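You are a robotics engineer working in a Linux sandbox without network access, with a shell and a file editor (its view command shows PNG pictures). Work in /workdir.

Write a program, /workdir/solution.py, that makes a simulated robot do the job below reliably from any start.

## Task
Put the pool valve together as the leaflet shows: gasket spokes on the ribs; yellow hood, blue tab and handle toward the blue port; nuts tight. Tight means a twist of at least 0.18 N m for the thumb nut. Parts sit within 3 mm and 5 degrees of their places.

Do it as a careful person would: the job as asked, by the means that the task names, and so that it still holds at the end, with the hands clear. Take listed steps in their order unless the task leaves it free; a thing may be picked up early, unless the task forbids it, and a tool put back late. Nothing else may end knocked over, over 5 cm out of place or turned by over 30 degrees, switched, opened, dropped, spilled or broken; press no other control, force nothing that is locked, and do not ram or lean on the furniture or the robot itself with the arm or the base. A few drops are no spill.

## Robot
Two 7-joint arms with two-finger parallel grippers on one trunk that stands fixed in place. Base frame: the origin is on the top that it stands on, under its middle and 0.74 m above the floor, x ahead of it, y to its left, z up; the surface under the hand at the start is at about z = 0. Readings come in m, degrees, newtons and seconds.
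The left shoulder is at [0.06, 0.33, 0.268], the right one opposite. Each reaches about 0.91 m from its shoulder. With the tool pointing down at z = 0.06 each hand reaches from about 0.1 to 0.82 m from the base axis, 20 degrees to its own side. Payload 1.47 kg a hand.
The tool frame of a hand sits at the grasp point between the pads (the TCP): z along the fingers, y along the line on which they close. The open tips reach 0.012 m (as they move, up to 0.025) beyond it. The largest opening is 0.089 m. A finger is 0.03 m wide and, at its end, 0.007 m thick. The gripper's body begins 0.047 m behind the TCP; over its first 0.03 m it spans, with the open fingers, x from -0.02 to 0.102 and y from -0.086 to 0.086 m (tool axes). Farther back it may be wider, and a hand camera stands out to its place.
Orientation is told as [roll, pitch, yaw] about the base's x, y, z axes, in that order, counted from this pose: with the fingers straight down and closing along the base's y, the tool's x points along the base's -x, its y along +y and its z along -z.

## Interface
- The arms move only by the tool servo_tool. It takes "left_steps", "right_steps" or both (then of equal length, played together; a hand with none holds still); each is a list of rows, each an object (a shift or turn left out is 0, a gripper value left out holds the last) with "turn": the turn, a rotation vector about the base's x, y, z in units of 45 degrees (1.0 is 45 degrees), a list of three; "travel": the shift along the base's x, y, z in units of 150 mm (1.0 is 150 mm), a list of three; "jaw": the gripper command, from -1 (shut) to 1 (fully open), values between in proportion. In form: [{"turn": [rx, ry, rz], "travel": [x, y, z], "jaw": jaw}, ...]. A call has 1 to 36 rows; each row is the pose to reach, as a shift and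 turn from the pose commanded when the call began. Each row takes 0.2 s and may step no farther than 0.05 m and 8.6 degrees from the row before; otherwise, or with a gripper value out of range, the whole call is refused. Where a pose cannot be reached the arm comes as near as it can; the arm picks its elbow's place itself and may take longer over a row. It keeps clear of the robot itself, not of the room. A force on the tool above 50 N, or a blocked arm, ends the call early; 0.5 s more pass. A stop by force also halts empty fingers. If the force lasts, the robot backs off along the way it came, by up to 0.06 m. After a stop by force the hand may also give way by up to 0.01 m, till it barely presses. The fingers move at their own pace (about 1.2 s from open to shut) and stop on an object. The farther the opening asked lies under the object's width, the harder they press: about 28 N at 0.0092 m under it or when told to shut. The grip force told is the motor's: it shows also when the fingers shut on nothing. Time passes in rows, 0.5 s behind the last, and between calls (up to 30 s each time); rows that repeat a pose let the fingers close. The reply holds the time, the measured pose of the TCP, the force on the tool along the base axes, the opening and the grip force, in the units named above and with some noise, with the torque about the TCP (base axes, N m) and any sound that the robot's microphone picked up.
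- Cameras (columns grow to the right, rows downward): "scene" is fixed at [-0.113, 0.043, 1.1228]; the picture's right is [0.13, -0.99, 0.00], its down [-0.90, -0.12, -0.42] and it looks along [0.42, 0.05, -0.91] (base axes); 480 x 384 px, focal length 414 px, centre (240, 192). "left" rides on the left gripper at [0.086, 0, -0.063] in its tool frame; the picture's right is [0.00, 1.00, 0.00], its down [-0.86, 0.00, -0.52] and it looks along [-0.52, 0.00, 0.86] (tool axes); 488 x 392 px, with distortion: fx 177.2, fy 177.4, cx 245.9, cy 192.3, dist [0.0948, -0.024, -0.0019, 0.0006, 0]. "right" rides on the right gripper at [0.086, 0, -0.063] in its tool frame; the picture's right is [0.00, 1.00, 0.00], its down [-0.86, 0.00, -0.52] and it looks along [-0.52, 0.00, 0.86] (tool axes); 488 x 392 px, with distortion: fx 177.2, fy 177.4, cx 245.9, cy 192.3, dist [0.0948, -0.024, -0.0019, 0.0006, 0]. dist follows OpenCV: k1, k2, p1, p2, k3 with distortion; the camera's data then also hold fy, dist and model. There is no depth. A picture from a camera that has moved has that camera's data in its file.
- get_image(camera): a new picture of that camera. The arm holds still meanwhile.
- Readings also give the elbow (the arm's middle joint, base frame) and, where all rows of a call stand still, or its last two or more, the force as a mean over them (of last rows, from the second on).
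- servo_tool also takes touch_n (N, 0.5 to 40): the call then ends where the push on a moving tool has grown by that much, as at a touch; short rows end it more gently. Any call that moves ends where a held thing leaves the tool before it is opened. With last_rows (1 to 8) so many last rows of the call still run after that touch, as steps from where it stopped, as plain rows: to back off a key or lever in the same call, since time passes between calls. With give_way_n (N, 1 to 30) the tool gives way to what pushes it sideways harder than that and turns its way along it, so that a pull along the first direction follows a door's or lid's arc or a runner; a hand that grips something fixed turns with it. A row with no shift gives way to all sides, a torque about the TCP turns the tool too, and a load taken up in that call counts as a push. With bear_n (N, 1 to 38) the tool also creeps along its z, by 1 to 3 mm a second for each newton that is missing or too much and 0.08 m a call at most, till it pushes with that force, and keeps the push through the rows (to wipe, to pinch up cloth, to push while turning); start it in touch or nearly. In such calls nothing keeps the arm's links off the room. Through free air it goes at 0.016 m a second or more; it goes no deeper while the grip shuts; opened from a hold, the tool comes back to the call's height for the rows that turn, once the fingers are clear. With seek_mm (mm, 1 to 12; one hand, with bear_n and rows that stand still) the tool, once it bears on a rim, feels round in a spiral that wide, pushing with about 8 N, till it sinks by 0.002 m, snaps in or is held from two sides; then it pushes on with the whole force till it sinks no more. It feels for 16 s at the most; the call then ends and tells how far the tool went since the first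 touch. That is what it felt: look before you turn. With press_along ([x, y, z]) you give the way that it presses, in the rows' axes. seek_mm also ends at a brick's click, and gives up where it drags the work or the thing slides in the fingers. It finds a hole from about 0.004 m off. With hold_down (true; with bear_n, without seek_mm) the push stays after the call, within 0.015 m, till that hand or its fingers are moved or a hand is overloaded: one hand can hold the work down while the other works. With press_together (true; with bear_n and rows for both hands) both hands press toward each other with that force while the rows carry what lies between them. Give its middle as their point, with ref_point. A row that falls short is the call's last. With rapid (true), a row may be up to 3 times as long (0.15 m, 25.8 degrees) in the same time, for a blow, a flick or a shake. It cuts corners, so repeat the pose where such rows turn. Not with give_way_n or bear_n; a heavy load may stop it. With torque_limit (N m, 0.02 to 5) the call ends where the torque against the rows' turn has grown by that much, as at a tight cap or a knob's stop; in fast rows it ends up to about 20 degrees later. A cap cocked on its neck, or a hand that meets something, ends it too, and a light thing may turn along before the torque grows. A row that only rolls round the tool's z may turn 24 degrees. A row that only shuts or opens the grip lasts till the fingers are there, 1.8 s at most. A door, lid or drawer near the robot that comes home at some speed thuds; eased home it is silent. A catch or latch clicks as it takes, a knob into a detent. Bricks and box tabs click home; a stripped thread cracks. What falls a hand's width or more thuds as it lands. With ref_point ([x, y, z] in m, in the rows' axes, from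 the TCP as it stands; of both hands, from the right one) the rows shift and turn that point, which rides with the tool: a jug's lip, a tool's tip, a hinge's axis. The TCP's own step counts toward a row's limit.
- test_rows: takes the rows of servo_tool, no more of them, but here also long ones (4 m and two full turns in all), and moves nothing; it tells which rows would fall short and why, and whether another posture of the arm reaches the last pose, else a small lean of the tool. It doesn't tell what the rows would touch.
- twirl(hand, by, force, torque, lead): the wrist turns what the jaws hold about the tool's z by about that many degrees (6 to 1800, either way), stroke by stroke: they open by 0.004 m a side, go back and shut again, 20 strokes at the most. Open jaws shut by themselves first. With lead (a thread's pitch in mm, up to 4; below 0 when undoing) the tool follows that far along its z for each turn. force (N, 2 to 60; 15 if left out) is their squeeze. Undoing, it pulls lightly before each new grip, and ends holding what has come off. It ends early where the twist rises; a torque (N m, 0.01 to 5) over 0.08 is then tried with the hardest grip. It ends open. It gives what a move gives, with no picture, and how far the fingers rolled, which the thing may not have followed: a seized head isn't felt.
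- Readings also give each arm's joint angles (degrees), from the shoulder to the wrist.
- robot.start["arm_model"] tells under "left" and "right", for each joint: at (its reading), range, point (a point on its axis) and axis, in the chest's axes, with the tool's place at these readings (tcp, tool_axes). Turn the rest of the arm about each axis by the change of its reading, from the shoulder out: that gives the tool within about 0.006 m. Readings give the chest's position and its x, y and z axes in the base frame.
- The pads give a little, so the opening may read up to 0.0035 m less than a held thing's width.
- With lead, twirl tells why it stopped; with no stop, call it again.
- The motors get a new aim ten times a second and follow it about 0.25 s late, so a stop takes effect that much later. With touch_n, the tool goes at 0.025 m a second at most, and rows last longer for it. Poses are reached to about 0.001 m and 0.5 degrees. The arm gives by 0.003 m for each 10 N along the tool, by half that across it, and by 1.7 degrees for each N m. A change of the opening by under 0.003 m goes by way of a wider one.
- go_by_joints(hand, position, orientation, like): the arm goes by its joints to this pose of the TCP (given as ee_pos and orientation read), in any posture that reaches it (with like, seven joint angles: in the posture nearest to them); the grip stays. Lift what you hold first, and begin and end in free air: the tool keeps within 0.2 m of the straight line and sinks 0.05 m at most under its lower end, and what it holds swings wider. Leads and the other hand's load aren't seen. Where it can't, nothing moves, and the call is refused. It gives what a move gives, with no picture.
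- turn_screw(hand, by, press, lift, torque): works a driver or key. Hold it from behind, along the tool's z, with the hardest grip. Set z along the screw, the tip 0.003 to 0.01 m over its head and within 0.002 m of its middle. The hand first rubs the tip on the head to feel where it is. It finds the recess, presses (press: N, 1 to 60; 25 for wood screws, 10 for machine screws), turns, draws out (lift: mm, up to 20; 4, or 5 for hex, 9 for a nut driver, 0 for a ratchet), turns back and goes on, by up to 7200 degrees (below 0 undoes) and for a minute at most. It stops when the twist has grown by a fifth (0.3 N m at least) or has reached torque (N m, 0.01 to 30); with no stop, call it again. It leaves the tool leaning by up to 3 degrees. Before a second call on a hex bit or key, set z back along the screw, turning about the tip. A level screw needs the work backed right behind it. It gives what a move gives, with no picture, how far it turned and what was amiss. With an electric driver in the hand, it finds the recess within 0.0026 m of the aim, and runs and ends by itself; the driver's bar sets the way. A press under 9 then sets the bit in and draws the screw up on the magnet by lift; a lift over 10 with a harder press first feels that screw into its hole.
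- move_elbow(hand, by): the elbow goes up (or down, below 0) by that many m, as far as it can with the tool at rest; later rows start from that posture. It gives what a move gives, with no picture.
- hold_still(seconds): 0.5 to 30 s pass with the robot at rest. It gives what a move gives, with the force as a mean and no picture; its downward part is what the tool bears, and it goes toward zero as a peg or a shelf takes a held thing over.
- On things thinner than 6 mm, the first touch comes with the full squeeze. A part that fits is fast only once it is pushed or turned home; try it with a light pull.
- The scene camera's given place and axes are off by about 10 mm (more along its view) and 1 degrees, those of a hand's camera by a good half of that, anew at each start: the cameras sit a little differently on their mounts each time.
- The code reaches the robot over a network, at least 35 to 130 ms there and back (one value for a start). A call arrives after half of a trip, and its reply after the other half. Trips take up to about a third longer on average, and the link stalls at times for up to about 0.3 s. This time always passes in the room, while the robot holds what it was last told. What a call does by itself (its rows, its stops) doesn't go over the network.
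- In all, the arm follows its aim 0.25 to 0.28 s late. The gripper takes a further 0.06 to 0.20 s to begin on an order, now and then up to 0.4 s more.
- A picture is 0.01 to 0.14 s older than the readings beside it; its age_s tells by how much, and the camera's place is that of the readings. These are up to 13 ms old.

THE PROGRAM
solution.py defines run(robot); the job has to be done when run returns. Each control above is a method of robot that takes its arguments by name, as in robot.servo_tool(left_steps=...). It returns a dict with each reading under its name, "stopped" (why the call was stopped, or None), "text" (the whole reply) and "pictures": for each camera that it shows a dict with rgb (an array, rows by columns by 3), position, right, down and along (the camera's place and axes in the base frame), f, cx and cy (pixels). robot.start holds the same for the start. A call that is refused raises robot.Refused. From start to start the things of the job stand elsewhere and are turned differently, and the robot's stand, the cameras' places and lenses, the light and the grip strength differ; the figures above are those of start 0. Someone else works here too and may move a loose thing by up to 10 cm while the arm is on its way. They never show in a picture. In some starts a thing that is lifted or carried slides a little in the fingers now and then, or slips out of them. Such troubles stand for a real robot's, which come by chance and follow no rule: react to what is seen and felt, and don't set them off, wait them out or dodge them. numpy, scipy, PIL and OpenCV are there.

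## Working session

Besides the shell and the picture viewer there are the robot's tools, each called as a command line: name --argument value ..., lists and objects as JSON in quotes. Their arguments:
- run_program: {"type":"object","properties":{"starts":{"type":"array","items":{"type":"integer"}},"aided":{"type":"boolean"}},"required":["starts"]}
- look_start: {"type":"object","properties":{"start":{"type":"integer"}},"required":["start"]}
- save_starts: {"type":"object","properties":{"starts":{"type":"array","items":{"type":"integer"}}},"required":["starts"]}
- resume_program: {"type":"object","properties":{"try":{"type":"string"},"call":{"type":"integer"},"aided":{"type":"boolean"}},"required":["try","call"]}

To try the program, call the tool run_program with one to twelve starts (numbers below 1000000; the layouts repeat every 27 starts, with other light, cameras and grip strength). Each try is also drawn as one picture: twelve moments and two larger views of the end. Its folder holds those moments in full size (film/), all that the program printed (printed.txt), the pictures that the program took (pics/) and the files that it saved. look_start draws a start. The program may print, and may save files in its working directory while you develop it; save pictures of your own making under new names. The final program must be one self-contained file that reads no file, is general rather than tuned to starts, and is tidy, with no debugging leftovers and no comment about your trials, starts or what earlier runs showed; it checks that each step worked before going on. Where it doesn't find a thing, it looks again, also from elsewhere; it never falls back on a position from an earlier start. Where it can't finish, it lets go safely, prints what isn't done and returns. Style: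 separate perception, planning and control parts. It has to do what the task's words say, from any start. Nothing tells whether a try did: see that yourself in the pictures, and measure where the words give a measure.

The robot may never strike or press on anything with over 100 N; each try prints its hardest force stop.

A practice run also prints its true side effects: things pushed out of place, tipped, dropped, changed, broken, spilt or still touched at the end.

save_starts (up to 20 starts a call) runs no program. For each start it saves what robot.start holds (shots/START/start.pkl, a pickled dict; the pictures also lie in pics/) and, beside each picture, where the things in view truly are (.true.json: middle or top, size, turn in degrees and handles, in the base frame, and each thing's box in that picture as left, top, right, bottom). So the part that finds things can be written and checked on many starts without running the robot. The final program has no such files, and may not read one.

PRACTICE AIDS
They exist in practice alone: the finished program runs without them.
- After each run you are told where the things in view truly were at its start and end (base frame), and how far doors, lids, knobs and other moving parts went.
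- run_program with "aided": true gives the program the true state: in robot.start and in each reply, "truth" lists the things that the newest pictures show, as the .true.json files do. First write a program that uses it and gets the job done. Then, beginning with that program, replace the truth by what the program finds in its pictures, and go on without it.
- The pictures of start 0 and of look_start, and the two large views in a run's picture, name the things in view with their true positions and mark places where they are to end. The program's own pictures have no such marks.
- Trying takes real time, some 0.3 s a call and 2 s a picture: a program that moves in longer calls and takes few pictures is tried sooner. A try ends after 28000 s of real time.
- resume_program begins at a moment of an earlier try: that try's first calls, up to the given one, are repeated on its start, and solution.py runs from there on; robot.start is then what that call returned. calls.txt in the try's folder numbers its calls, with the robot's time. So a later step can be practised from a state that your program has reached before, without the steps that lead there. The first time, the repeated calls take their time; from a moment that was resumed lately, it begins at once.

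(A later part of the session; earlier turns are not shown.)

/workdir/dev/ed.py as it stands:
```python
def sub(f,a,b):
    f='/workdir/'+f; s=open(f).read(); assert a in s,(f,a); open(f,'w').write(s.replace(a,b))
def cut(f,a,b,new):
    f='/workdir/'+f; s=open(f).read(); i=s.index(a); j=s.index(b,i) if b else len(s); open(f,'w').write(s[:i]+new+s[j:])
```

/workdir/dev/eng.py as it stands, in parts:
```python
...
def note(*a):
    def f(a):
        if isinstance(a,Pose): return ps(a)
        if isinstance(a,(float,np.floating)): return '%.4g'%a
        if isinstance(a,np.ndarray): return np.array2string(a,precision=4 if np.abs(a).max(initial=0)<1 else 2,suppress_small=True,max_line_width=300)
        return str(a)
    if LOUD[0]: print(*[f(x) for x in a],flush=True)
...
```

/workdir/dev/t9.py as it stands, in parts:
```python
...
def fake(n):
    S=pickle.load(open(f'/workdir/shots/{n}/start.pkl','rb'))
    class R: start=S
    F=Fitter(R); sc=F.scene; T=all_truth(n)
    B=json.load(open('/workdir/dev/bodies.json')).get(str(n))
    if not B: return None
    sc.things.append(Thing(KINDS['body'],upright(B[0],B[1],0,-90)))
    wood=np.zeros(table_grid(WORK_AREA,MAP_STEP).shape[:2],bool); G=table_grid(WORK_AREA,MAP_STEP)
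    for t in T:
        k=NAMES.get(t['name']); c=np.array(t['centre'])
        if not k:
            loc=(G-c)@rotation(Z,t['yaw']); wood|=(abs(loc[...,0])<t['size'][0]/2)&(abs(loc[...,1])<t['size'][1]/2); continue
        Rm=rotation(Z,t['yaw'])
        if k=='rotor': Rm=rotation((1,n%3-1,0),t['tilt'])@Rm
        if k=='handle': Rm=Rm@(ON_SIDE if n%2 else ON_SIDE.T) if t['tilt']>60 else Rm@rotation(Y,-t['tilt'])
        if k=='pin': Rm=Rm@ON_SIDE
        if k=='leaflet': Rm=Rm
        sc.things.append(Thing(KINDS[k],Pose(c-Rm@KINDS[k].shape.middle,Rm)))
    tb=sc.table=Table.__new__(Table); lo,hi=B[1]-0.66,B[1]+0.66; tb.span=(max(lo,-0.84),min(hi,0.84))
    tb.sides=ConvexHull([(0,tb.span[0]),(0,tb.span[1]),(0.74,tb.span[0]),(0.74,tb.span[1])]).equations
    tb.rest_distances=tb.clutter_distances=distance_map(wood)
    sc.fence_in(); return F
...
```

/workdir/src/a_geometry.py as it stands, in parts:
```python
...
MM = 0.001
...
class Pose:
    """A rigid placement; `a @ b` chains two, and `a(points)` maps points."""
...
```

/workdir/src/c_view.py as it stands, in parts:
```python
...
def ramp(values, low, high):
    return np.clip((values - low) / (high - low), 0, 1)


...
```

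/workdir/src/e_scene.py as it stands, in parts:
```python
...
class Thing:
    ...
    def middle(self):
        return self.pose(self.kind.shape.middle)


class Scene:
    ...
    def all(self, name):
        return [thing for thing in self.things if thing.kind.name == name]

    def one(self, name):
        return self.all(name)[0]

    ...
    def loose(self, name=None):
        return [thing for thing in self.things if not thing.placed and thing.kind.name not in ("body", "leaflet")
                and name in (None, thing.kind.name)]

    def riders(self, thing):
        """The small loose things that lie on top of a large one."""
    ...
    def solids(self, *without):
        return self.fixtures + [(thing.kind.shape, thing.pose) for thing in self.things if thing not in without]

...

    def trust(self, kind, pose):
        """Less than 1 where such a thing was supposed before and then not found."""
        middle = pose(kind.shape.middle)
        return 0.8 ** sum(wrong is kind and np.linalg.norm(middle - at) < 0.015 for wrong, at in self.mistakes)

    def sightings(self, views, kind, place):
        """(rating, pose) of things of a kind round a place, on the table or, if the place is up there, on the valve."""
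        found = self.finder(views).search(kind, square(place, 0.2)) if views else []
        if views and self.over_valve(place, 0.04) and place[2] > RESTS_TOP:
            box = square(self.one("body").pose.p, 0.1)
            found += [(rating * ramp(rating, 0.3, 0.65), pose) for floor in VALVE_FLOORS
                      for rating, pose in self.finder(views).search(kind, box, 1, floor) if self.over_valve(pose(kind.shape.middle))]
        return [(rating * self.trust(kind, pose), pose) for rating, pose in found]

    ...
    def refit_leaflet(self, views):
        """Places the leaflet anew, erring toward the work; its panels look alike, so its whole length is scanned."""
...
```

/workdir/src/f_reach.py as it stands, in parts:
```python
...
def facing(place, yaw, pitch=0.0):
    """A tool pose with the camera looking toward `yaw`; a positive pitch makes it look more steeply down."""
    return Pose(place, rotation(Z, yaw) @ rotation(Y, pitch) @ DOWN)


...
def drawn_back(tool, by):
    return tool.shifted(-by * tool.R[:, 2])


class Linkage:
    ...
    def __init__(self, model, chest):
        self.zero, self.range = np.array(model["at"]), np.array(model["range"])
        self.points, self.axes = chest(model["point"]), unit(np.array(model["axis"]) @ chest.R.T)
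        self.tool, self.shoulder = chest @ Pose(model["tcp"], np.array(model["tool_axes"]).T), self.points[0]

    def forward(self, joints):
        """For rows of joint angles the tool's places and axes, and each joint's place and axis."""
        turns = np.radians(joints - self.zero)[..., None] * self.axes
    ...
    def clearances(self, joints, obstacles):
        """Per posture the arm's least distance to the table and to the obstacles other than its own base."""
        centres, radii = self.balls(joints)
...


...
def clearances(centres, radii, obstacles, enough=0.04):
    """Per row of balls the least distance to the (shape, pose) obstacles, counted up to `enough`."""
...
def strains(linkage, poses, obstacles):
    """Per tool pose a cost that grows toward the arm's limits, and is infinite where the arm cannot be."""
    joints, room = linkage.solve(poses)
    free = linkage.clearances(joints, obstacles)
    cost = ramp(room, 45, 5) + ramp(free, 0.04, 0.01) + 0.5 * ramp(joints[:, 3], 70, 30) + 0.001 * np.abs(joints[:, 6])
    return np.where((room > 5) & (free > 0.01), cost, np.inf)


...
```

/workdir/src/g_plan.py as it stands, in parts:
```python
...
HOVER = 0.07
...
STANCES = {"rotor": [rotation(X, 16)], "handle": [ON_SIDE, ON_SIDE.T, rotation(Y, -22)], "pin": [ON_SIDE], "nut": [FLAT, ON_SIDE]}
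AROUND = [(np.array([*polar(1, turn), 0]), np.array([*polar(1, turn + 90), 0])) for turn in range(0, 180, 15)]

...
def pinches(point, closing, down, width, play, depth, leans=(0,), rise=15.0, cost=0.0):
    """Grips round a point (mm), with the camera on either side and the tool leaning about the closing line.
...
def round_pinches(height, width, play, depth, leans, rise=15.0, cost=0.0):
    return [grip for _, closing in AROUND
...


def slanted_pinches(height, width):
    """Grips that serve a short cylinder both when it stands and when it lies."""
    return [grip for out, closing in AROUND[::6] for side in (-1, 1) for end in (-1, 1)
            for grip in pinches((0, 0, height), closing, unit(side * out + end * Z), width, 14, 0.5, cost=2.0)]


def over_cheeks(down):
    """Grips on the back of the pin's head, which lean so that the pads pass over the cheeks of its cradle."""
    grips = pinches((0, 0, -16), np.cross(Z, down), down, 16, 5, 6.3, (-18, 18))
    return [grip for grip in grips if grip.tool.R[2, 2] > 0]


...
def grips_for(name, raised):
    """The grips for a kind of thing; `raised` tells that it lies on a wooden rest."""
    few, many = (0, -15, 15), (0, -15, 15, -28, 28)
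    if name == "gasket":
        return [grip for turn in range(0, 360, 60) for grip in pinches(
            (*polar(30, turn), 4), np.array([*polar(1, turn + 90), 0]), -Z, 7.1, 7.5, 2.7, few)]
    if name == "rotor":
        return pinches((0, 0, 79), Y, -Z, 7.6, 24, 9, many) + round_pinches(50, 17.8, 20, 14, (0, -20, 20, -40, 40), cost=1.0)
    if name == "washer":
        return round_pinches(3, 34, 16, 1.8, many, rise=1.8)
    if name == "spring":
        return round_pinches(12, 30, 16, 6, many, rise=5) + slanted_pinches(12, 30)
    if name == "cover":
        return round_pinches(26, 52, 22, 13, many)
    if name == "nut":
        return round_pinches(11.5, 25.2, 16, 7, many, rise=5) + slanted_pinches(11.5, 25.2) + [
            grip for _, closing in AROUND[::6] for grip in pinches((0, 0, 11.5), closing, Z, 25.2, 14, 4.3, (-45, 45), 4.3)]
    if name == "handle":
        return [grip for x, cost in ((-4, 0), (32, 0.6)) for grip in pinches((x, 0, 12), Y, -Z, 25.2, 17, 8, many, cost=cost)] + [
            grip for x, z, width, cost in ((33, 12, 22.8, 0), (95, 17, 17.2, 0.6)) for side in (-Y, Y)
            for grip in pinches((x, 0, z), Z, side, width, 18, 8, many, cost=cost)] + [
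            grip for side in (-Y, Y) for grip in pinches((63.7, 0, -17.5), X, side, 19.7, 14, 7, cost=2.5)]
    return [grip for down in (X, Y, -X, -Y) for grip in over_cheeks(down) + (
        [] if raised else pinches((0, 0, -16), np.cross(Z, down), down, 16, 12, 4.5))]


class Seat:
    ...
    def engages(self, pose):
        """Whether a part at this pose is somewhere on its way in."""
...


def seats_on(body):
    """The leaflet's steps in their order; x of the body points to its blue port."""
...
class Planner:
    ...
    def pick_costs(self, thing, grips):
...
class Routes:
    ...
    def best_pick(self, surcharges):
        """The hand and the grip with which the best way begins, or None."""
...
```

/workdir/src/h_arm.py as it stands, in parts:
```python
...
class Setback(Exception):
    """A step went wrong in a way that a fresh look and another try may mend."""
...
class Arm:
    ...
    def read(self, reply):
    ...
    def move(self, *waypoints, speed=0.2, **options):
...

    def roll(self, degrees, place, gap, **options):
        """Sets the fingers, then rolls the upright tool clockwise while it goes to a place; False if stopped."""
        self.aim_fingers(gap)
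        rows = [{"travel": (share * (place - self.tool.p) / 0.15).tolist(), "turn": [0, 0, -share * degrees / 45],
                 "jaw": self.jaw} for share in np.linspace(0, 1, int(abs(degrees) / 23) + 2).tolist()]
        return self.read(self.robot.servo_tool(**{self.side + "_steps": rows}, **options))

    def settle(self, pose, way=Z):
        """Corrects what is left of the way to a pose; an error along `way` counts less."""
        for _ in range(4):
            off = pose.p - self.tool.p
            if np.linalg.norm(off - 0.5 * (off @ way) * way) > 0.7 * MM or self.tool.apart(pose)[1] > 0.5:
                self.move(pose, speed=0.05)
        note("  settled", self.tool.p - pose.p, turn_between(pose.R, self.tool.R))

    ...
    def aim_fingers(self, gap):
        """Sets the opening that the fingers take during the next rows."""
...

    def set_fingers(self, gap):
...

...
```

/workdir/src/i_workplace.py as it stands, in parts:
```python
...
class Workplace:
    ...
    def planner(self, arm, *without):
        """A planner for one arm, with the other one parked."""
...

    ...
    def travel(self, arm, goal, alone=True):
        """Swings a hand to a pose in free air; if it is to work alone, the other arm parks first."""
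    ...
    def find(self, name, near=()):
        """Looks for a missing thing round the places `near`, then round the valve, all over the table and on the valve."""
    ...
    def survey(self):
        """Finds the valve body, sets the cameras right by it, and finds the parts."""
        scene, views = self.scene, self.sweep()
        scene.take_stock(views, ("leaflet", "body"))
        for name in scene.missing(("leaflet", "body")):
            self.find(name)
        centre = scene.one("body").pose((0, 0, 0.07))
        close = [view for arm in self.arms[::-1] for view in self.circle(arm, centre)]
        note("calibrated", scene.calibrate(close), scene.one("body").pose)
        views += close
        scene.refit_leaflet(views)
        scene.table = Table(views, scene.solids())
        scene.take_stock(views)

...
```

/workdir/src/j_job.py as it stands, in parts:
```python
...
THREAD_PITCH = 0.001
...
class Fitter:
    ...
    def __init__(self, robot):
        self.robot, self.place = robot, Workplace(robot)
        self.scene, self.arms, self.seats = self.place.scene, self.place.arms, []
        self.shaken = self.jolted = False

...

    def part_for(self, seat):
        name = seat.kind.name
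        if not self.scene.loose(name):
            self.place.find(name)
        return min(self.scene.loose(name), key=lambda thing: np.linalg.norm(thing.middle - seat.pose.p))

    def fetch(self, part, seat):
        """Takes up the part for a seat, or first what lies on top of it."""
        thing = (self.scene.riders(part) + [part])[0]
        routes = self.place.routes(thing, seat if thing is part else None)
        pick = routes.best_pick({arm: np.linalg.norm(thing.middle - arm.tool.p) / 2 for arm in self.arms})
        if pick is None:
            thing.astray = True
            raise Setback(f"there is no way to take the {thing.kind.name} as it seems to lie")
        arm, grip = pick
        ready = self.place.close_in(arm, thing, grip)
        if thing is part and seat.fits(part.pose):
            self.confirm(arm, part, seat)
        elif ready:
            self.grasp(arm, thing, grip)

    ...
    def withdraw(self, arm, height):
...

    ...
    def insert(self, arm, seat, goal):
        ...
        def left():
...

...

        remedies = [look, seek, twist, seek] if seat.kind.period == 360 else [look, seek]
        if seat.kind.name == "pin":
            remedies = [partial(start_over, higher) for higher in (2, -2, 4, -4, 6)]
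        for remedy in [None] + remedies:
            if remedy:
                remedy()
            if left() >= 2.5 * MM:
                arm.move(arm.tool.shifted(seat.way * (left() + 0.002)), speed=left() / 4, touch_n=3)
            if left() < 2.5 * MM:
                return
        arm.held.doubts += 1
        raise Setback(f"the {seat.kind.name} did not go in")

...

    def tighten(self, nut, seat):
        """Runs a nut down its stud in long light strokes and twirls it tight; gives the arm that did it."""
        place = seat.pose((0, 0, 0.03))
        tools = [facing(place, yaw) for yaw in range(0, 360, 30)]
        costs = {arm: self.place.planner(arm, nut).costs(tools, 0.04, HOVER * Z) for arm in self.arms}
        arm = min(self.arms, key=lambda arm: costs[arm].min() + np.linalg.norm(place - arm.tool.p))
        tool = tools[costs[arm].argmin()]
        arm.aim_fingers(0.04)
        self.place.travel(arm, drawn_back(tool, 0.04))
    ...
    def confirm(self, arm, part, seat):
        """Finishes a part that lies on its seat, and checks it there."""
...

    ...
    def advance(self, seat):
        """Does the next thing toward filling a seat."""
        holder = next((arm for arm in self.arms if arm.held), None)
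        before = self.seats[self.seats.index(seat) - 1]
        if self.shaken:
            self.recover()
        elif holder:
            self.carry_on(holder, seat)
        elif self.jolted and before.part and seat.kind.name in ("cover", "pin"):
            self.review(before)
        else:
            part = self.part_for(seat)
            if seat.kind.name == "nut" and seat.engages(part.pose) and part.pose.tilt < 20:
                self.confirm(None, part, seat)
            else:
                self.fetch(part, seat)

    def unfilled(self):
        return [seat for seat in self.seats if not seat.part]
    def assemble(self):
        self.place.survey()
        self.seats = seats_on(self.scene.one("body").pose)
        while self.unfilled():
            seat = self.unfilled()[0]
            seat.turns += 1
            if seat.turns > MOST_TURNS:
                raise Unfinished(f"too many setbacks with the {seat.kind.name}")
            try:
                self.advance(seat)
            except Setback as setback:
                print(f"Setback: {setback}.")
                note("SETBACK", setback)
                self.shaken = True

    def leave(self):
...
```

```bash
cd /workdir/dev && export OPENBLAS_NUM_THREADS=1; cat > /tmp/e.py <<'EOF'
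import sys; sys.path.append('/workdir/dev')
from ed import *
sub('src/i_workplace.py','''        centre = scene.one("body").pose((0, 0, 0.07))
''','''        scene.refit_leaflet(views)
        centre = scene.one("body").pose((0, 0, 0.07))
''')
sub('src/g_plan.py','for turn in range(0, 180, 15)]','for turn in range(0, 180, 10)]')
sub('src/g_plan.py','AROUND[::6]','AROUND[::9]')
sub('src/g_plan.py','few, many = (0, -15, 15), (0, -15, 15, -28, 28)','few, many = (0, -15, 15), (0, -15, 15, -28, 28)\n    most = (*many, -7, 7, -40, 40)')
sub('src/g_plan.py','round_pinches(3, 34, 16, 1.8, many, rise=1.8)','round_pinches(3, 34, 12, 1.8, most, rise=1.8)')
sub('src/g_plan.py','round_pinches(12, 30, 16, 6, many, rise=5)','round_pinches(12, 30, 16, 6, most, rise=5)')
sub('src/g_plan.py','round_pinches(11.5, 25.2, 16, 7, many, rise=5)','round_pinches(11.5, 25.2, 16, 7, most, rise=5)')
sub('src/f_reach.py','''    cost = ramp(room, 45, 5) + ramp(free, 0.04, 0.01) + 0.5 * ramp(joints[:, 3], 70, 30) + 0.001 * np.abs(joints[:, 6])
    return np.where((room > 5) & (free > 0.01), cost, np.inf)''','''    cost = ramp(room, 45, 5) + ramp(room, 8, 1) + ramp(free, 0.04, 0.01) + 0.5 * ramp(joints[:, 3], 70, 30)
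    return np.where((room > 1) & (free > 0.01), cost + 0.001 * np.abs(joints[:, 6]), np.inf)''')
EOF
python3 /tmp/e.py; cat > t45.py <<'EOF'
from t9 import *
n,name=int(sys.argv[1]),sys.argv[2]
F=fake(n); sc=F.scene; B=sc.one('body').pose; th=sc.one(name)
sc.things=[t for t in sc.things if t.kind.name in('body','leaflet')]+[th]
sc.table.rest_distances=sc.table.rest_distances*0+1
P={a:F.place.planner(a,th) for a in F.arms}; G=grips_for(name,False)
print('body',B.p)
for y in np.arange(float(sys.argv[3]),float(sys.argv[4]),0.02):
    s='%5.0f '%(y*1e3)
    for x in np.arange(0.05,0.33,0.02):
        th.pose=Pose((x,y,0))
        if clearances(th.middle[None,None]*(1,1,0.3),0.018,sc.solids(th))[0]<0: s+='  ## '; continue
        c={a.side[0]:P[a].pick_costs(th,G).min() for a in F.arms}; k=min(c,key=c.get)
        s+=' %s%.1f'%(k,c[k]) if np.isfinite(c[k]) else '  -- '
    print(s,flush=True)
EOF
(python3 t45.py 20 washer 0.05 0.47 > /tmp/a.txt & python3 t45.py 20 nut -0.47 -0.03 > /tmp/b.txt; wait); cat /tmp/a.txt /tmp/b.txt
```

```text
body [0.34 0.2  0.  ]
   50   ##   ##  r1.7 r1.0 r0.6 r0.5 r0.2 r0.2 r0.1 r0.1 r0.1 r0.1 r0.0 r0.1 r0.1
   70  r4.6 r2.3 r1.6 r0.9 r0.5 r0.4 r0.1 r0.1 r0.1 r0.0 r0.2 r0.4 r0.6 l0.7 l0.6
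   90  r2.4 r2.0 r1.4 r0.8 r0.4 r0.3 r0.0 r0.0 r0.0 r0.3 r0.6 r1.0 r1.3 r1.7  ## 
  110  r2.4 r1.9 r1.4 r0.9 r0.6 r0.3 r0.0 r0.0 r0.1 r0.6 r1.0 r1.7 r3.4  ##   ## 
  130  r2.5 r2.2 r1.7 r1.3 r1.0 r0.6 r0.3 r0.0 r0.4 r0.8 r1.7  ##   ##   ##   ## 
  150  l2.6 r2.4 r2.1 r1.7 r1.5 r1.0 r0.7 r0.4 r0.7 r0.9 r1.8  ##   ##   ##   ## 
  170  l2.6 l2.6 r2.4 r2.0 r1.7 r1.4 r1.1 r0.8 r1.1 r1.5  ##   ##   ##   ##   ## 
  190  l2.7 l2.6 l2.5 r2.4 r2.0 r1.8 r1.5 r1.2 r1.6 r2.0  ##   ##   ##   ##   ## 
  210  l2.8 l2.8 l2.6 l2.5 r2.4 r2.3 r2.0 r1.8 r2.0 r2.4  ##   ##   ##   ##   ## 
  230  l3.3 l3.3 l3.2 l3.0 l2.6 l2.6 r2.4 r2.3 r2.6 r3.0  ##   ##   ##   ##   ## 
  250   ##   ##   ##  l3.2 l3.1 l3.1 l2.8 r2.6 r3.1 r3.7  --   ##   ##   ##   ## 
  270   ##   ##   ##   ##  l4.2 l3.5 l3.2 r3.3 r3.2 r2.8 r3.6  ##   ##   ##   ## 
  290   ##   ##   ##   ##   ##  l4.9 l3.2 l3.1 r3.0 r2.6 r2.5 l3.8  --   ##   ## 
  310   ##   ##   ##   ##   ##  l4.6 l3.1 l2.8 l2.6 r2.3 r1.9 r2.4 r1.6 r1.7  ## 
  330   ##   ##   ##   ##   ##  l3.6 l3.0 l2.6 l2.5 r2.1 r1.5 r1.2 r1.5 r1.2 r1.2
  350   ##   ##   ##   ##   ##  l3.5 l3.0 l2.5 l2.4 l2.3 r1.7 r1.2 r0.9 l1.0 l0.9
  370   ##   ##   ##   ##   ##  l3.1 l2.8 l2.5 l2.4 l2.1 l1.8 r1.2 r0.8 r0.7 l0.8
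  390   ##   ##   ##   ##  l3.3 l3.1 l2.6 l2.5 l2.4 l2.0 l1.7 l1.3 r1.2 l0.9 l0.8
  410   ##   ##   ##  l3.1 l3.1 l2.7 l2.5 l2.4 l2.3 l1.8 l1.7 l1.3 l1.2 l0.9 l0.8
  430  l3.1 l3.1 l3.1 l3.0 l2.6 l2.5 l2.4 l2.4 l2.0 l1.7 l1.4 l1.3 l0.9 l0.8 l0.7
  450  l2.7 l2.7 l2.6 l2.5 l2.5 l2.4 l2.4 l2.1 l1.8 l1.6 l1.3 l1.2 l0.9 l0.8 l0.7
body [0.34 0.2  0.  ]
 -470   --   --   --   --   --   --   --   --   --   --   --   --   --   --   -- 
 -450   --   --   --   --   --   --   --   --   --  r4.4 r3.8 l3.2 r2.7 r2.5 r2.4
 -430   --   --   --   --  r4.3 r3.2 r3.2 r2.9 r2.6 r2.5 l2.2 l2.0 l2.0 r2.1 r2.0
 -410   ##   ##   ##   --  r3.8 r3.2 r3.0 r2.6 r2.5 l2.3 r1.9 r1.8 l1.6 r1.6 r1.5
 -390   ##   ##   ##   ##  r4.2 r3.1 r2.8 r2.5 r2.4 r2.0 l1.7 l1.3 l1.1 r1.2 l1.1
 -370   ##   ##   ##   ##   ##  r3.1 r2.7 r2.5 l2.4 r1.9 l1.5 l1.2 l0.8 l0.7 r0.8
 -350   ##   ##   ##   ##   ##  r3.1 r2.7 r2.5 l2.3 l1.8 l1.4 l1.0 l0.6 l0.5 l0.6
 -330   ##   ##   ##   ##   ##  r3.1 r2.8 r2.5 l2.1 l1.7 l1.2 l0.9 l0.5 l0.3 l0.5
 -310   ##   ##   ##   ##   ##  r3.1 r2.7 l2.5 l2.0 l1.5 l1.1 l0.7 l0.3 l0.1 l0.2
 -290   ##   ##   ##   ##   ##  r3.1 r2.6 l2.3 l1.9 l1.5 l1.0 l0.6 l0.2 l0.0 l0.1
 -270   ##   ##   ##   ##  r3.1 r2.9 r2.5 l2.2 l1.7 l1.3 l0.9 l0.5 l0.1 l0.0 l0.0
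 -250   ##   ##   ##  r3.1 r2.9 r2.5 l2.4 l1.9 l1.6 l1.1 l0.8 l0.4 l0.0 l0.0 l0.0
 -230  r3.1 r3.1 r3.0 r2.7 r2.5 l2.4 l2.0 l1.7 l1.3 l0.9 l0.6 l0.2 l0.0 l0.0 l0.0
 -210  r2.7 r2.6 r2.5 r2.5 l2.3 l2.0 l1.7 l1.4 l1.0 l0.8 l0.4 l0.0 l0.0 l0.0 l0.0
 -190  r2.6 r2.6 l2.5 l2.3 l1.9 l1.7 l1.4 l1.1 l0.9 l0.5 l0.1 l0.0 l0.0 l0.0 l0.0
 -170  r2.5 l2.5 r2.3 l1.8 l1.6 l1.3 l1.0 l0.8 l0.5 l0.2 l0.0 l0.0 l0.0 l0.0 l0.0
 -150  r2.6 l2.2 l1.9 l1.6 l1.2 l1.0 l0.7 l0.5 l0.2 l0.0 l0.0 l0.0 l0.0 l0.0 l0.0
 -130  l2.4 l2.0 l1.5 l1.2 l0.9 l0.6 l0.3 l0.0 l0.0 l0.0 l0.0 l0.0 l0.0 l0.0 l0.0
 -110  l2.2 l1.8 l1.1 l0.9 l0.6 l0.2 l0.0 l0.0 l0.0 l0.0 l0.0 l0.0 l0.0 l0.0 l0.0
  -90  l2.3 l1.9 l1.1 l0.8 l0.4 l0.2 l0.0 l0.0 l0.0 l0.0 l0.0 l0.0 l0.0 l0.0 l0.0
  -70  l4.6 l2.1 l1.2 l0.9 l0.4 l0.3 l0.1 l0.1 l0.1 l0.0 l0.0 l0.0 l0.0 l0.0 l0.0
  -50   ##   ##  l1.3 l0.9 l0.5 l0.4 l0.2 l0.2 l0.2 l0.1 l0.1 l0.0 l0.0 l0.0 l0.0
```

```bash
cd /workdir/dev && export OPENBLAS_NUM_THREADS=1; cat > /tmp/e.py <<'EOF'
import sys; sys.path.append('/workdir/dev')
from ed import *
sub('src/f_reach.py','''self.points[0]

    def forward''','''self.points[0]
        self.roll_sense = np.sign(self.axes[6] @ self.tool.R[:, 2])

    def forward''')
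cut('src/h_arm.py','    def roll(self','    def settle(','''    def roll(self, angle, place, gap, **options):
        """Sets the fingers, then rolls the upright tool till its wrist is wound clockwise to an angle.

        Meanwhile the tool eases toward a place. False if something stopped it.
        """
        self.aim_fingers(gap)
        degrees, shift = angle - self.joints[6] * self.linkage.roll_sense, 0.6 * (place - self.tool.p)
        rows = [{"travel": (share * shift / 0.15).tolist(), "turn": [0, 0, float(-share * degrees / 45)], "jaw": self.jaw}
                for share in np.linspace(0, 1, max(int(abs(degrees) / 23) + 2, 6))]
        return self.read(self.robot.servo_tool(**{self.side + "_steps": rows}, **options))

''')
cut('src/j_job.py','    def tighten(self','        for _ in range(4):\n            reply','''    def straddle(self, thing, tools, gap):
        """Lowers the parted fingers of the handier arm round a thing on the valve, to one of some poses; gives that arm."""
        costs = {arm: self.place.planner(arm, thing).costs(tools, gap, HOVER * Z) for arm in self.arms}
        arm = min(self.arms, key=lambda arm: costs[arm].min() + np.linalg.norm(thing.middle - arm.tool.p))
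        tool = tools[costs[arm].argmin()]
        arm.aim_fingers(gap)
        self.place.travel(arm, drawn_back(tool, 0.04))
        if not arm.move(tool, touch_n=4):
            raise Setback(f"the fingers met something beside the {thing.kind.name}")
        arm.settle(tool)
        return arm

    def square_up(self, seat):
        """Pinches the flat of the rotor's stem, which undoes any turn that the parts slid over it have given it."""
        self.squared, flats = True, grips_for("rotor", False)[:10:5]
        arm = self.straddle(seat.part, [seat.pose @ flat.tool for flat in flats], flats[0].opening)
        arm.set_fingers(0.0)
        note("  squared", arm.tool, arm.gap, arm.force, arm.torque)
        self.squared = abs(arm.gap - flats[0].width) < 2 * MM
        arm.set_fingers(flats[0].opening)
        self.withdraw(arm, 0.195)

    def tighten(self, nut, seat):
        """Runs a nut down its stud in long light strokes and twirls it tight; gives the arm that did it."""
        place, nut.astray = seat.pose((0, 0, 0.03)), True
        arm = self.straddle(nut, [facing(place, yaw) for yaw in range(0, 360, 30)], 0.04)
        for _ in range(8):
            arm.roll(-165, place + THREAD_PITCH / 2 * Z, 0.033)
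            free = arm.roll(170, place - THREAD_PITCH / 2 * Z, 0.0215, torque_limit=0.1)
            note("  stroke", arm.tool, arm.gap, arm.force, arm.joints.round())
            if arm.gap < 0.0225:
                raise Setback("there is no nut on the stud")
            if not free:
                break
''')
sub('src/j_job.py','''        self.squared, flats = True, grips_for("rotor", False)[:10:5]
''','''        flats, self.squarings = ROTOR_FLATS, self.squarings - 1
''')
sub('src/j_job.py','''        flats, self.squarings = ROTOR_FLATS, self.squarings - 1
        arm = self.straddle(seat.part, [seat.pose @ flat.tool for flat in flats], flats[0].opening)
        arm.set_fingers(0.0)
        note("  squared", arm.tool, arm.gap, arm.force, arm.torque)
        self.squared = abs(arm.gap - flats[0].width) < 2 * MM
        arm.set_fingers(flats[0].opening)
        self.withdraw(arm, 0.195)
''','''        grips = on_stem_flat()
        arm = self.straddle(seat.part, [seat.pose @ grip.tool for grip in grips], grips[0].opening)
        arm.set_fingers(0.0)
        note("  squared", arm.tool, arm.gap, arm.force, arm.torque)
        self.squared = arm.gap < grips[0].width + 2 * MM
        arm.set_fingers(grips[0].opening)
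        self.withdraw(arm, 0.195)
''')
sub('src/g_plan.py','''def over_cheeks(down):''','''def on_stem_flat(leans=(0,)):
    return pinches((0, 0, 79), Y, -Z, 7.6, 24, 9, leans)


def over_cheeks(down):''')
sub('src/g_plan.py','return pinches((0, 0, 79), Y, -Z, 7.6, 24, 9, many) + round','return on_stem_flat(many) + round')
sub('src/j_job.py','self.shaken = self.jolted = False','self.shaken = self.jolted = self.squared = False')
cut('src/j_job.py','    def part_for(self','        arm, grip = pick','''    def parts_for(self, seat):
        name = seat.kind.name
        if not self.scene.loose(name):
            self.place.find(name)
        return sorted(self.scene.loose(name), key=lambda thing: np.linalg.norm(thing.middle - seat.pose.p))

    def fetch(self, parts, seat):
        """Takes up the first of the parts for a seat that a hand can get at, or first what lies on top of it."""
        for part in parts:
            thing = (self.scene.riders(part) + [part])[0]
            routes = self.place.routes(thing, seat if thing is part else None)
            pick = routes.best_pick({arm: np.linalg.norm(thing.middle - arm.tool.p) / 2 for arm in self.arms})
            if pick:
                break
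        else:
            thing.astray = True
            raise Setback(f"there is no way to take the {thing.kind.name} as it seems to lie")
''')
sub('src/j_job.py','''        else:
            part = self.part_for(seat)
            if seat.kind.name == "nut" and seat.engages(part.pose) and part.pose.tilt < 20:
                self.confirm(None, part, seat)
            else:
                self.fetch(part, seat)
''','''        elif seat.kind.name == "handle" and not self.squared and seat.turns < 4:
            self.square_up(self.seats[1])
        else:
            parts = self.parts_for(seat)
            if seat.kind.name == "nut" and seat.engages(parts[0].pose) and parts[0].pose.tilt < 20:
                self.confirm(None, parts[0], seat)
            else:
                self.fetch(parts, seat)
''')
sub('src/j_job.py','''            except Setback as setback:
                print(f"Setback: {setback}.")
                note(''','''            except (Setback, self.robot.Refused) as setback:
                print(f"Setback: {setback}.")
                note(''')
sub('src/j_job.py','''            except Setback as setback:
                print(f"Setback: {setback}.")


def run''','''            except (Setback, self.robot.Refused) as setback:
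                print(f"Setback: {setback}.")


def run''')
sub('src/j_job.py','speed=left() / 4, touch_n=3)','speed=left() / 4, touch_n=6 if remedy else 3)')
cut('src/e_scene.py','    def trust(self','    def sightings(','''    def trust(self, kind, pose):
        """Less than 1 where such a thing was supposed before and then not found, and 0 where one is fitted."""
        middle = pose(kind.shape.middle)
        if any(thing.placed and np.linalg.norm(middle - thing.middle) < 0.025 for thing in self.all(kind.name)):
            return 0.0
        return 0.8 ** sum(wrong is kind and np.linalg.norm(middle - at) < 0.015 for wrong, at in self.mistakes)

''')
EOF
python3 /tmp/e.py; cd ..; python3 dev/build.py cap=420; cd dev; cat > /tmp/t.py <<'EOF'
import sys; sys.path.append('/workdir/dev')
from t9 import *
F=fake(0)
print([a.linkage.roll_sense for a in F.arms])
for n in (0,4,11,20):
    F=fake(n); sc=F.scene; seats=seats_on(sc.one('body').pose)
    for s in seats[:9]:
        L=sc.loose(s.kind.name)
        if L: L[0].pose=s.pose; L[0].placed=True; s.part=L[0]
    g=on_stem_flat()
    print(n,[F.place.planner(a,seats[1].part).costs([seats[1].pose@x.tool for x in g],g[0].opening,HOVER*Z) for a in F.arms])
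EOF
python3 /tmp/t.py; (python3 t9.py 4 5 7 8 10 11 12 > /tmp/a.txt &  python3 t9.py 14 15 17 20 23 25 > /tmp/b.txt; wait); cat /tmp/a.txt /tmp/b.txt
```

```text
2193 lines
[np.float64(-1.0), np.float64(1.0)]
0 [array([0.81, 0.73]), array([0.48, 1.01])]
4 [array([1.29, 1.25]), array([0.46, 1.31])]
11 [array([1.31, 0.46]), array([1.25, 1.29])]
20 [array([1.03, 0.98]), array([0.47, 1.15])]
4 gas:l0/1.8 rot:l2/0.8 was:l0/1.6(4s) spr:l28/0.9 cov:r0/0.0 nut:l0/0.5 nut:l7/1.1(5s) nut:l28/0.7 nut:l0/0.9(2s) han:lH0/3.2(4s) pin:l18/2.7
5 gas:l0/1.9 rot:l18/0.9 was:l7/1.5(4s) spr:l0/1.0(4s) cov:r0/0.4 nut:l28/0.7 nut:r28/1.1 nut:r0/0.0 nut:r15/0.4 han:rH0/4.2(2s) pin:r18/2.8
7 gas:l0/1.0 rot:l16/0.0 was:r15/1.0 spr:l0/0.0 cov:l15/0.4 nut:r0/0.2 nut:r0/0.3 nut:r7/0.2 nut:r0/0.6 han:rH0/3.6(4s) pin:r18/1.9
8 gas:r0/1.0 rot:l16/0.3 was:r7/0.7 spr:r0/0.0 cov:l0/0.3 nut:l7/0.2 nut:r0/0.0 nut:l15/0.4 nut:r0/0.0 han:lH0/3.2(5s) pin:r18/1.4
10 gas:l0/1.0 rot:l17/0.0 was:l0/0.7(2s) spr:r7/0.3 cov:l0/0.2 nut:r0/0.3 nut:r0/0.2 nut:r15/0.4 nut:r0/0.6 han:rH0/3.6(2s) pin:r18/1.8
11 gas:l0/1.0 rot:l16/0.0 was:l0/0.7(2s) spr:l0/0.0 cov:r15/0.9 nut:r0/0.6(2s) nut:r28/1.0 nut:r0/0.5 nut:r7/1.1(4s) han:l7/1.0 pin:r18/2.7
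12 gas:r0/1.0 rot:l16/0.4 was:r28/1.0 spr:r15/0.4 cov:l0/0.4 nut:l15/0.4 nut:l0/0.6(2s) nut:l7/0.2 nut:r7/0.2 han:lH0/3.2(3s) pin:r18/1.4
14 gas:l0/1.4 rot:l16/0.5 was:r0/0.7 spr:l0/0.6(2s) cov:r0/0.1 nut:r0/0.0 nut:l15/0.9(3s) nut:l0/0.4 nut:r28/0.7(2s) han:lH0/3.4(5s) pin:r18/2.1
15 gas:l0/1.2 rot:l16/0.4 was:r0/0.7(4s) spr:l0/0.4 cov:l0/0.3 nut:l0/0.0 nut:r0/0.0 nut:r28/0.7 nut:r0/0.0 han:rH0/3.5(4s) pin:r18/1.4
17 gas:l0/1.4 rot:l16/0.6 was:l0/1.3(3s) spr:r0/0.0 cov:l0/0.6 nut:l0/0.2 nut:r15/0.4 nut:r0/0.1 nut:r28/0.7 han:lH0/3.6(2s) pin:r18/2.1
20 gas:l0/1.4 rot:r16/0.0 was:r7/0.7 spr:l0/0.6 cov:r0/0.2 nut:l0/0.2 nut:l0/0.8(4s) nut:r0/0.1 nut:? han:rH0/3.7(4s) pin:r18/2.1
23 gas:l0/1.0 rot:r16/0.0 was:? spr:r0/0.0 cov:l0/0.1 nut:r0/0.0 nut:r0/0.0 nut:r0/0.0 nut:r0/0.3 han:rH15/3.9(4s) pin:r18/1.5
25 gas:l0/1.0 rot:l16/0.0 was:r7/0.7 spr:l0/0.0 cov:l0/0.0 nut:r28/0.7 nut:r15/0.4 nut:r0/0.0 nut:r0/0.3 han:r0/0.2 pin:r18/1.5
```

run_program --starts '[47,32]' --aided true

```text
start 47: the program ran to its end; ended at 960 s after 458 calls; force stops 0; side effects: none; picture: runs/023_start47/film.png
truly, at the start (base frame, m): spoked gasket middle [0.444, 0.313, 0.004], turned -89.0 degrees; valve rotor middle [0.227, 0.399, 0.052], turned -169.0 degrees; thrust washer middle [0.238, 0.253, 0.003], turned 125.0 degrees; valve spring middle [0.464, 0.43, 0.012], turned -68.0 degrees; valve cover middle [0.211, 0.037, 0.021], turned 65.0 degrees; valve handle middle [0.643, -0.171, 0.013], turned 123.0 degrees; handle pin middle [0.512, -0.093, 0.018], turned -111.0 degrees; thumb nut middle [0.413, -0.082, 0.009], turned 63.0 degrees; thumb nut middle [0.399, -0.307, 0.009], turned 147.0 degrees; thumb nut middle [0.274, -0.161, 0.009], turned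 -128.0 degrees; pin holder middle [0.512, -0.093, 0.009], turned -111.0 degrees; handle rest middle [0.48, 0.026, 0.017], turned -90.0 degrees; leaflet middle [0.634, 0.227, 0.133], turned -88.0 degrees; gasket rest middle [0.34, 0.41, 0.006], turned -90.0 degrees
truly, at the end (base frame, m): valve rotor middle [0.341, 0.2, 0.097], turned -90.0 degrees; valve cover middle [0.34, 0.192, 0.106], turned -90.0 degrees; valve handle middle [0.341, 0.154, 0.123], turned -90.0 degrees; handle pin middle [0.336, 0.2, 0.138], turned -89.0 degrees; thumb nut middle [0.393, 0.147, 0.101], turned 54.0 degrees; thumb nut middle [0.287, 0.147, 0.101], turned -168.0 degrees; thumb nut middle [0.287, 0.253, 0.101], turned -148.0 degrees; thumb nut middle [0.393, 0.253, 0.101], turned 174.0 degrees; rotor rest middle [0.34, 0.56, 0.011], turned -90.0 degrees; gasket rest middle [0.34, 0.41, 0.006], turned -90.0 degrees; handle rest middle [0.48, 0.026, 0.017], turned -90.0 degrees; leaflet middle [0.634, 0.227, 0.133], turned -88.0 degrees
Setback: the right arm has no clear way.
Setback: the fingers missed the washer.
Setback: the fingers missed the nut.
The valve is assembled.
END clock 960 real 1345

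start 32: the program ran to its end; ended at 825 s after 431 calls; force stops 0; side effects: valve nut0 is still touched; picture: runs/023_start32/film.png
truly, at the start (base frame, m): spoked gasket middle [0.388, 0.387, 0.007], turned -84.0 degrees; valve rotor middle [0.154, 0.617, 0.054], turned 177.0 degrees; thrust washer middle [0.332, 0.399, 0.003], turned 76.0 degrees; valve spring middle [0.429, 0.548, 0.012], turned 90.0 degrees; valve cover middle [0.22, -0.018, 0.021], turned -85.0 degrees; valve handle middle [0.387, 0.128, 0.013], turned 141.0 degrees; handle pin middle [0.452, -0.113, 0.018], turned -104.0 degrees; thumb nut middle [0.074, -0.229, 0.009], turned -8.0 degrees; thumb nut middle [0.223, -0.338, 0.009], turned 129.0 degrees; thumb nut middle [0.461, -0.176, 0.009], turned 97.0 degrees; thumb nut middle [0.06, -0.131, 0.009], turned -70.0 degrees; pin holder middle [0.452, -0.113, 0.009], turned -104.0 degrees; handle rest middle [0.38, 0.026, 0.017], turned -90.0 degrees; leaflet middle [0.578, 0.191, 0.133], turned -91.0 degrees; gasket rest middle [0.24, 0.41, 0.006], turned -90.0 degrees
truly, at the end (base frame, m): valve rotor middle [0.24, 0.2, 0.097], turned -90.0 degrees; valve cover middle [0.239, 0.192, 0.106], turned -90.0 degrees; valve handle middle [0.387, 0.128, 0.013], turned 141.0 degrees; thumb nut middle [0.187, 0.253, 0.108], turned -95.0 degrees; thumb nut middle [0.223, -0.338, 0.009], turned 129.0 degrees; thumb nut middle [0.293, 0.147, 0.101], turned 85.0 degrees; thumb nut middle [0.233, 0.242, 0.105], turned 85.0 degrees; gasket rest middle [0.24, 0.41, 0.006], turned -90.0 degrees; handle rest middle [0.38, 0.026, 0.017], turned -90.0 degrees; rotor rest middle [0.132, 0.549, 0.011], turned -90.0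 degrees; leaflet middle [0.578, 0.191, 0.133], turned -91.0 degrees
Setback: the left arm has no clear way.
Setback: the left arm has no clear way.

                                                         ^^^^^^^^^^^^^^^^^^^^^^^^^^^^^^^^^^
SystemError: step too long

END clock 825 real 1073
```

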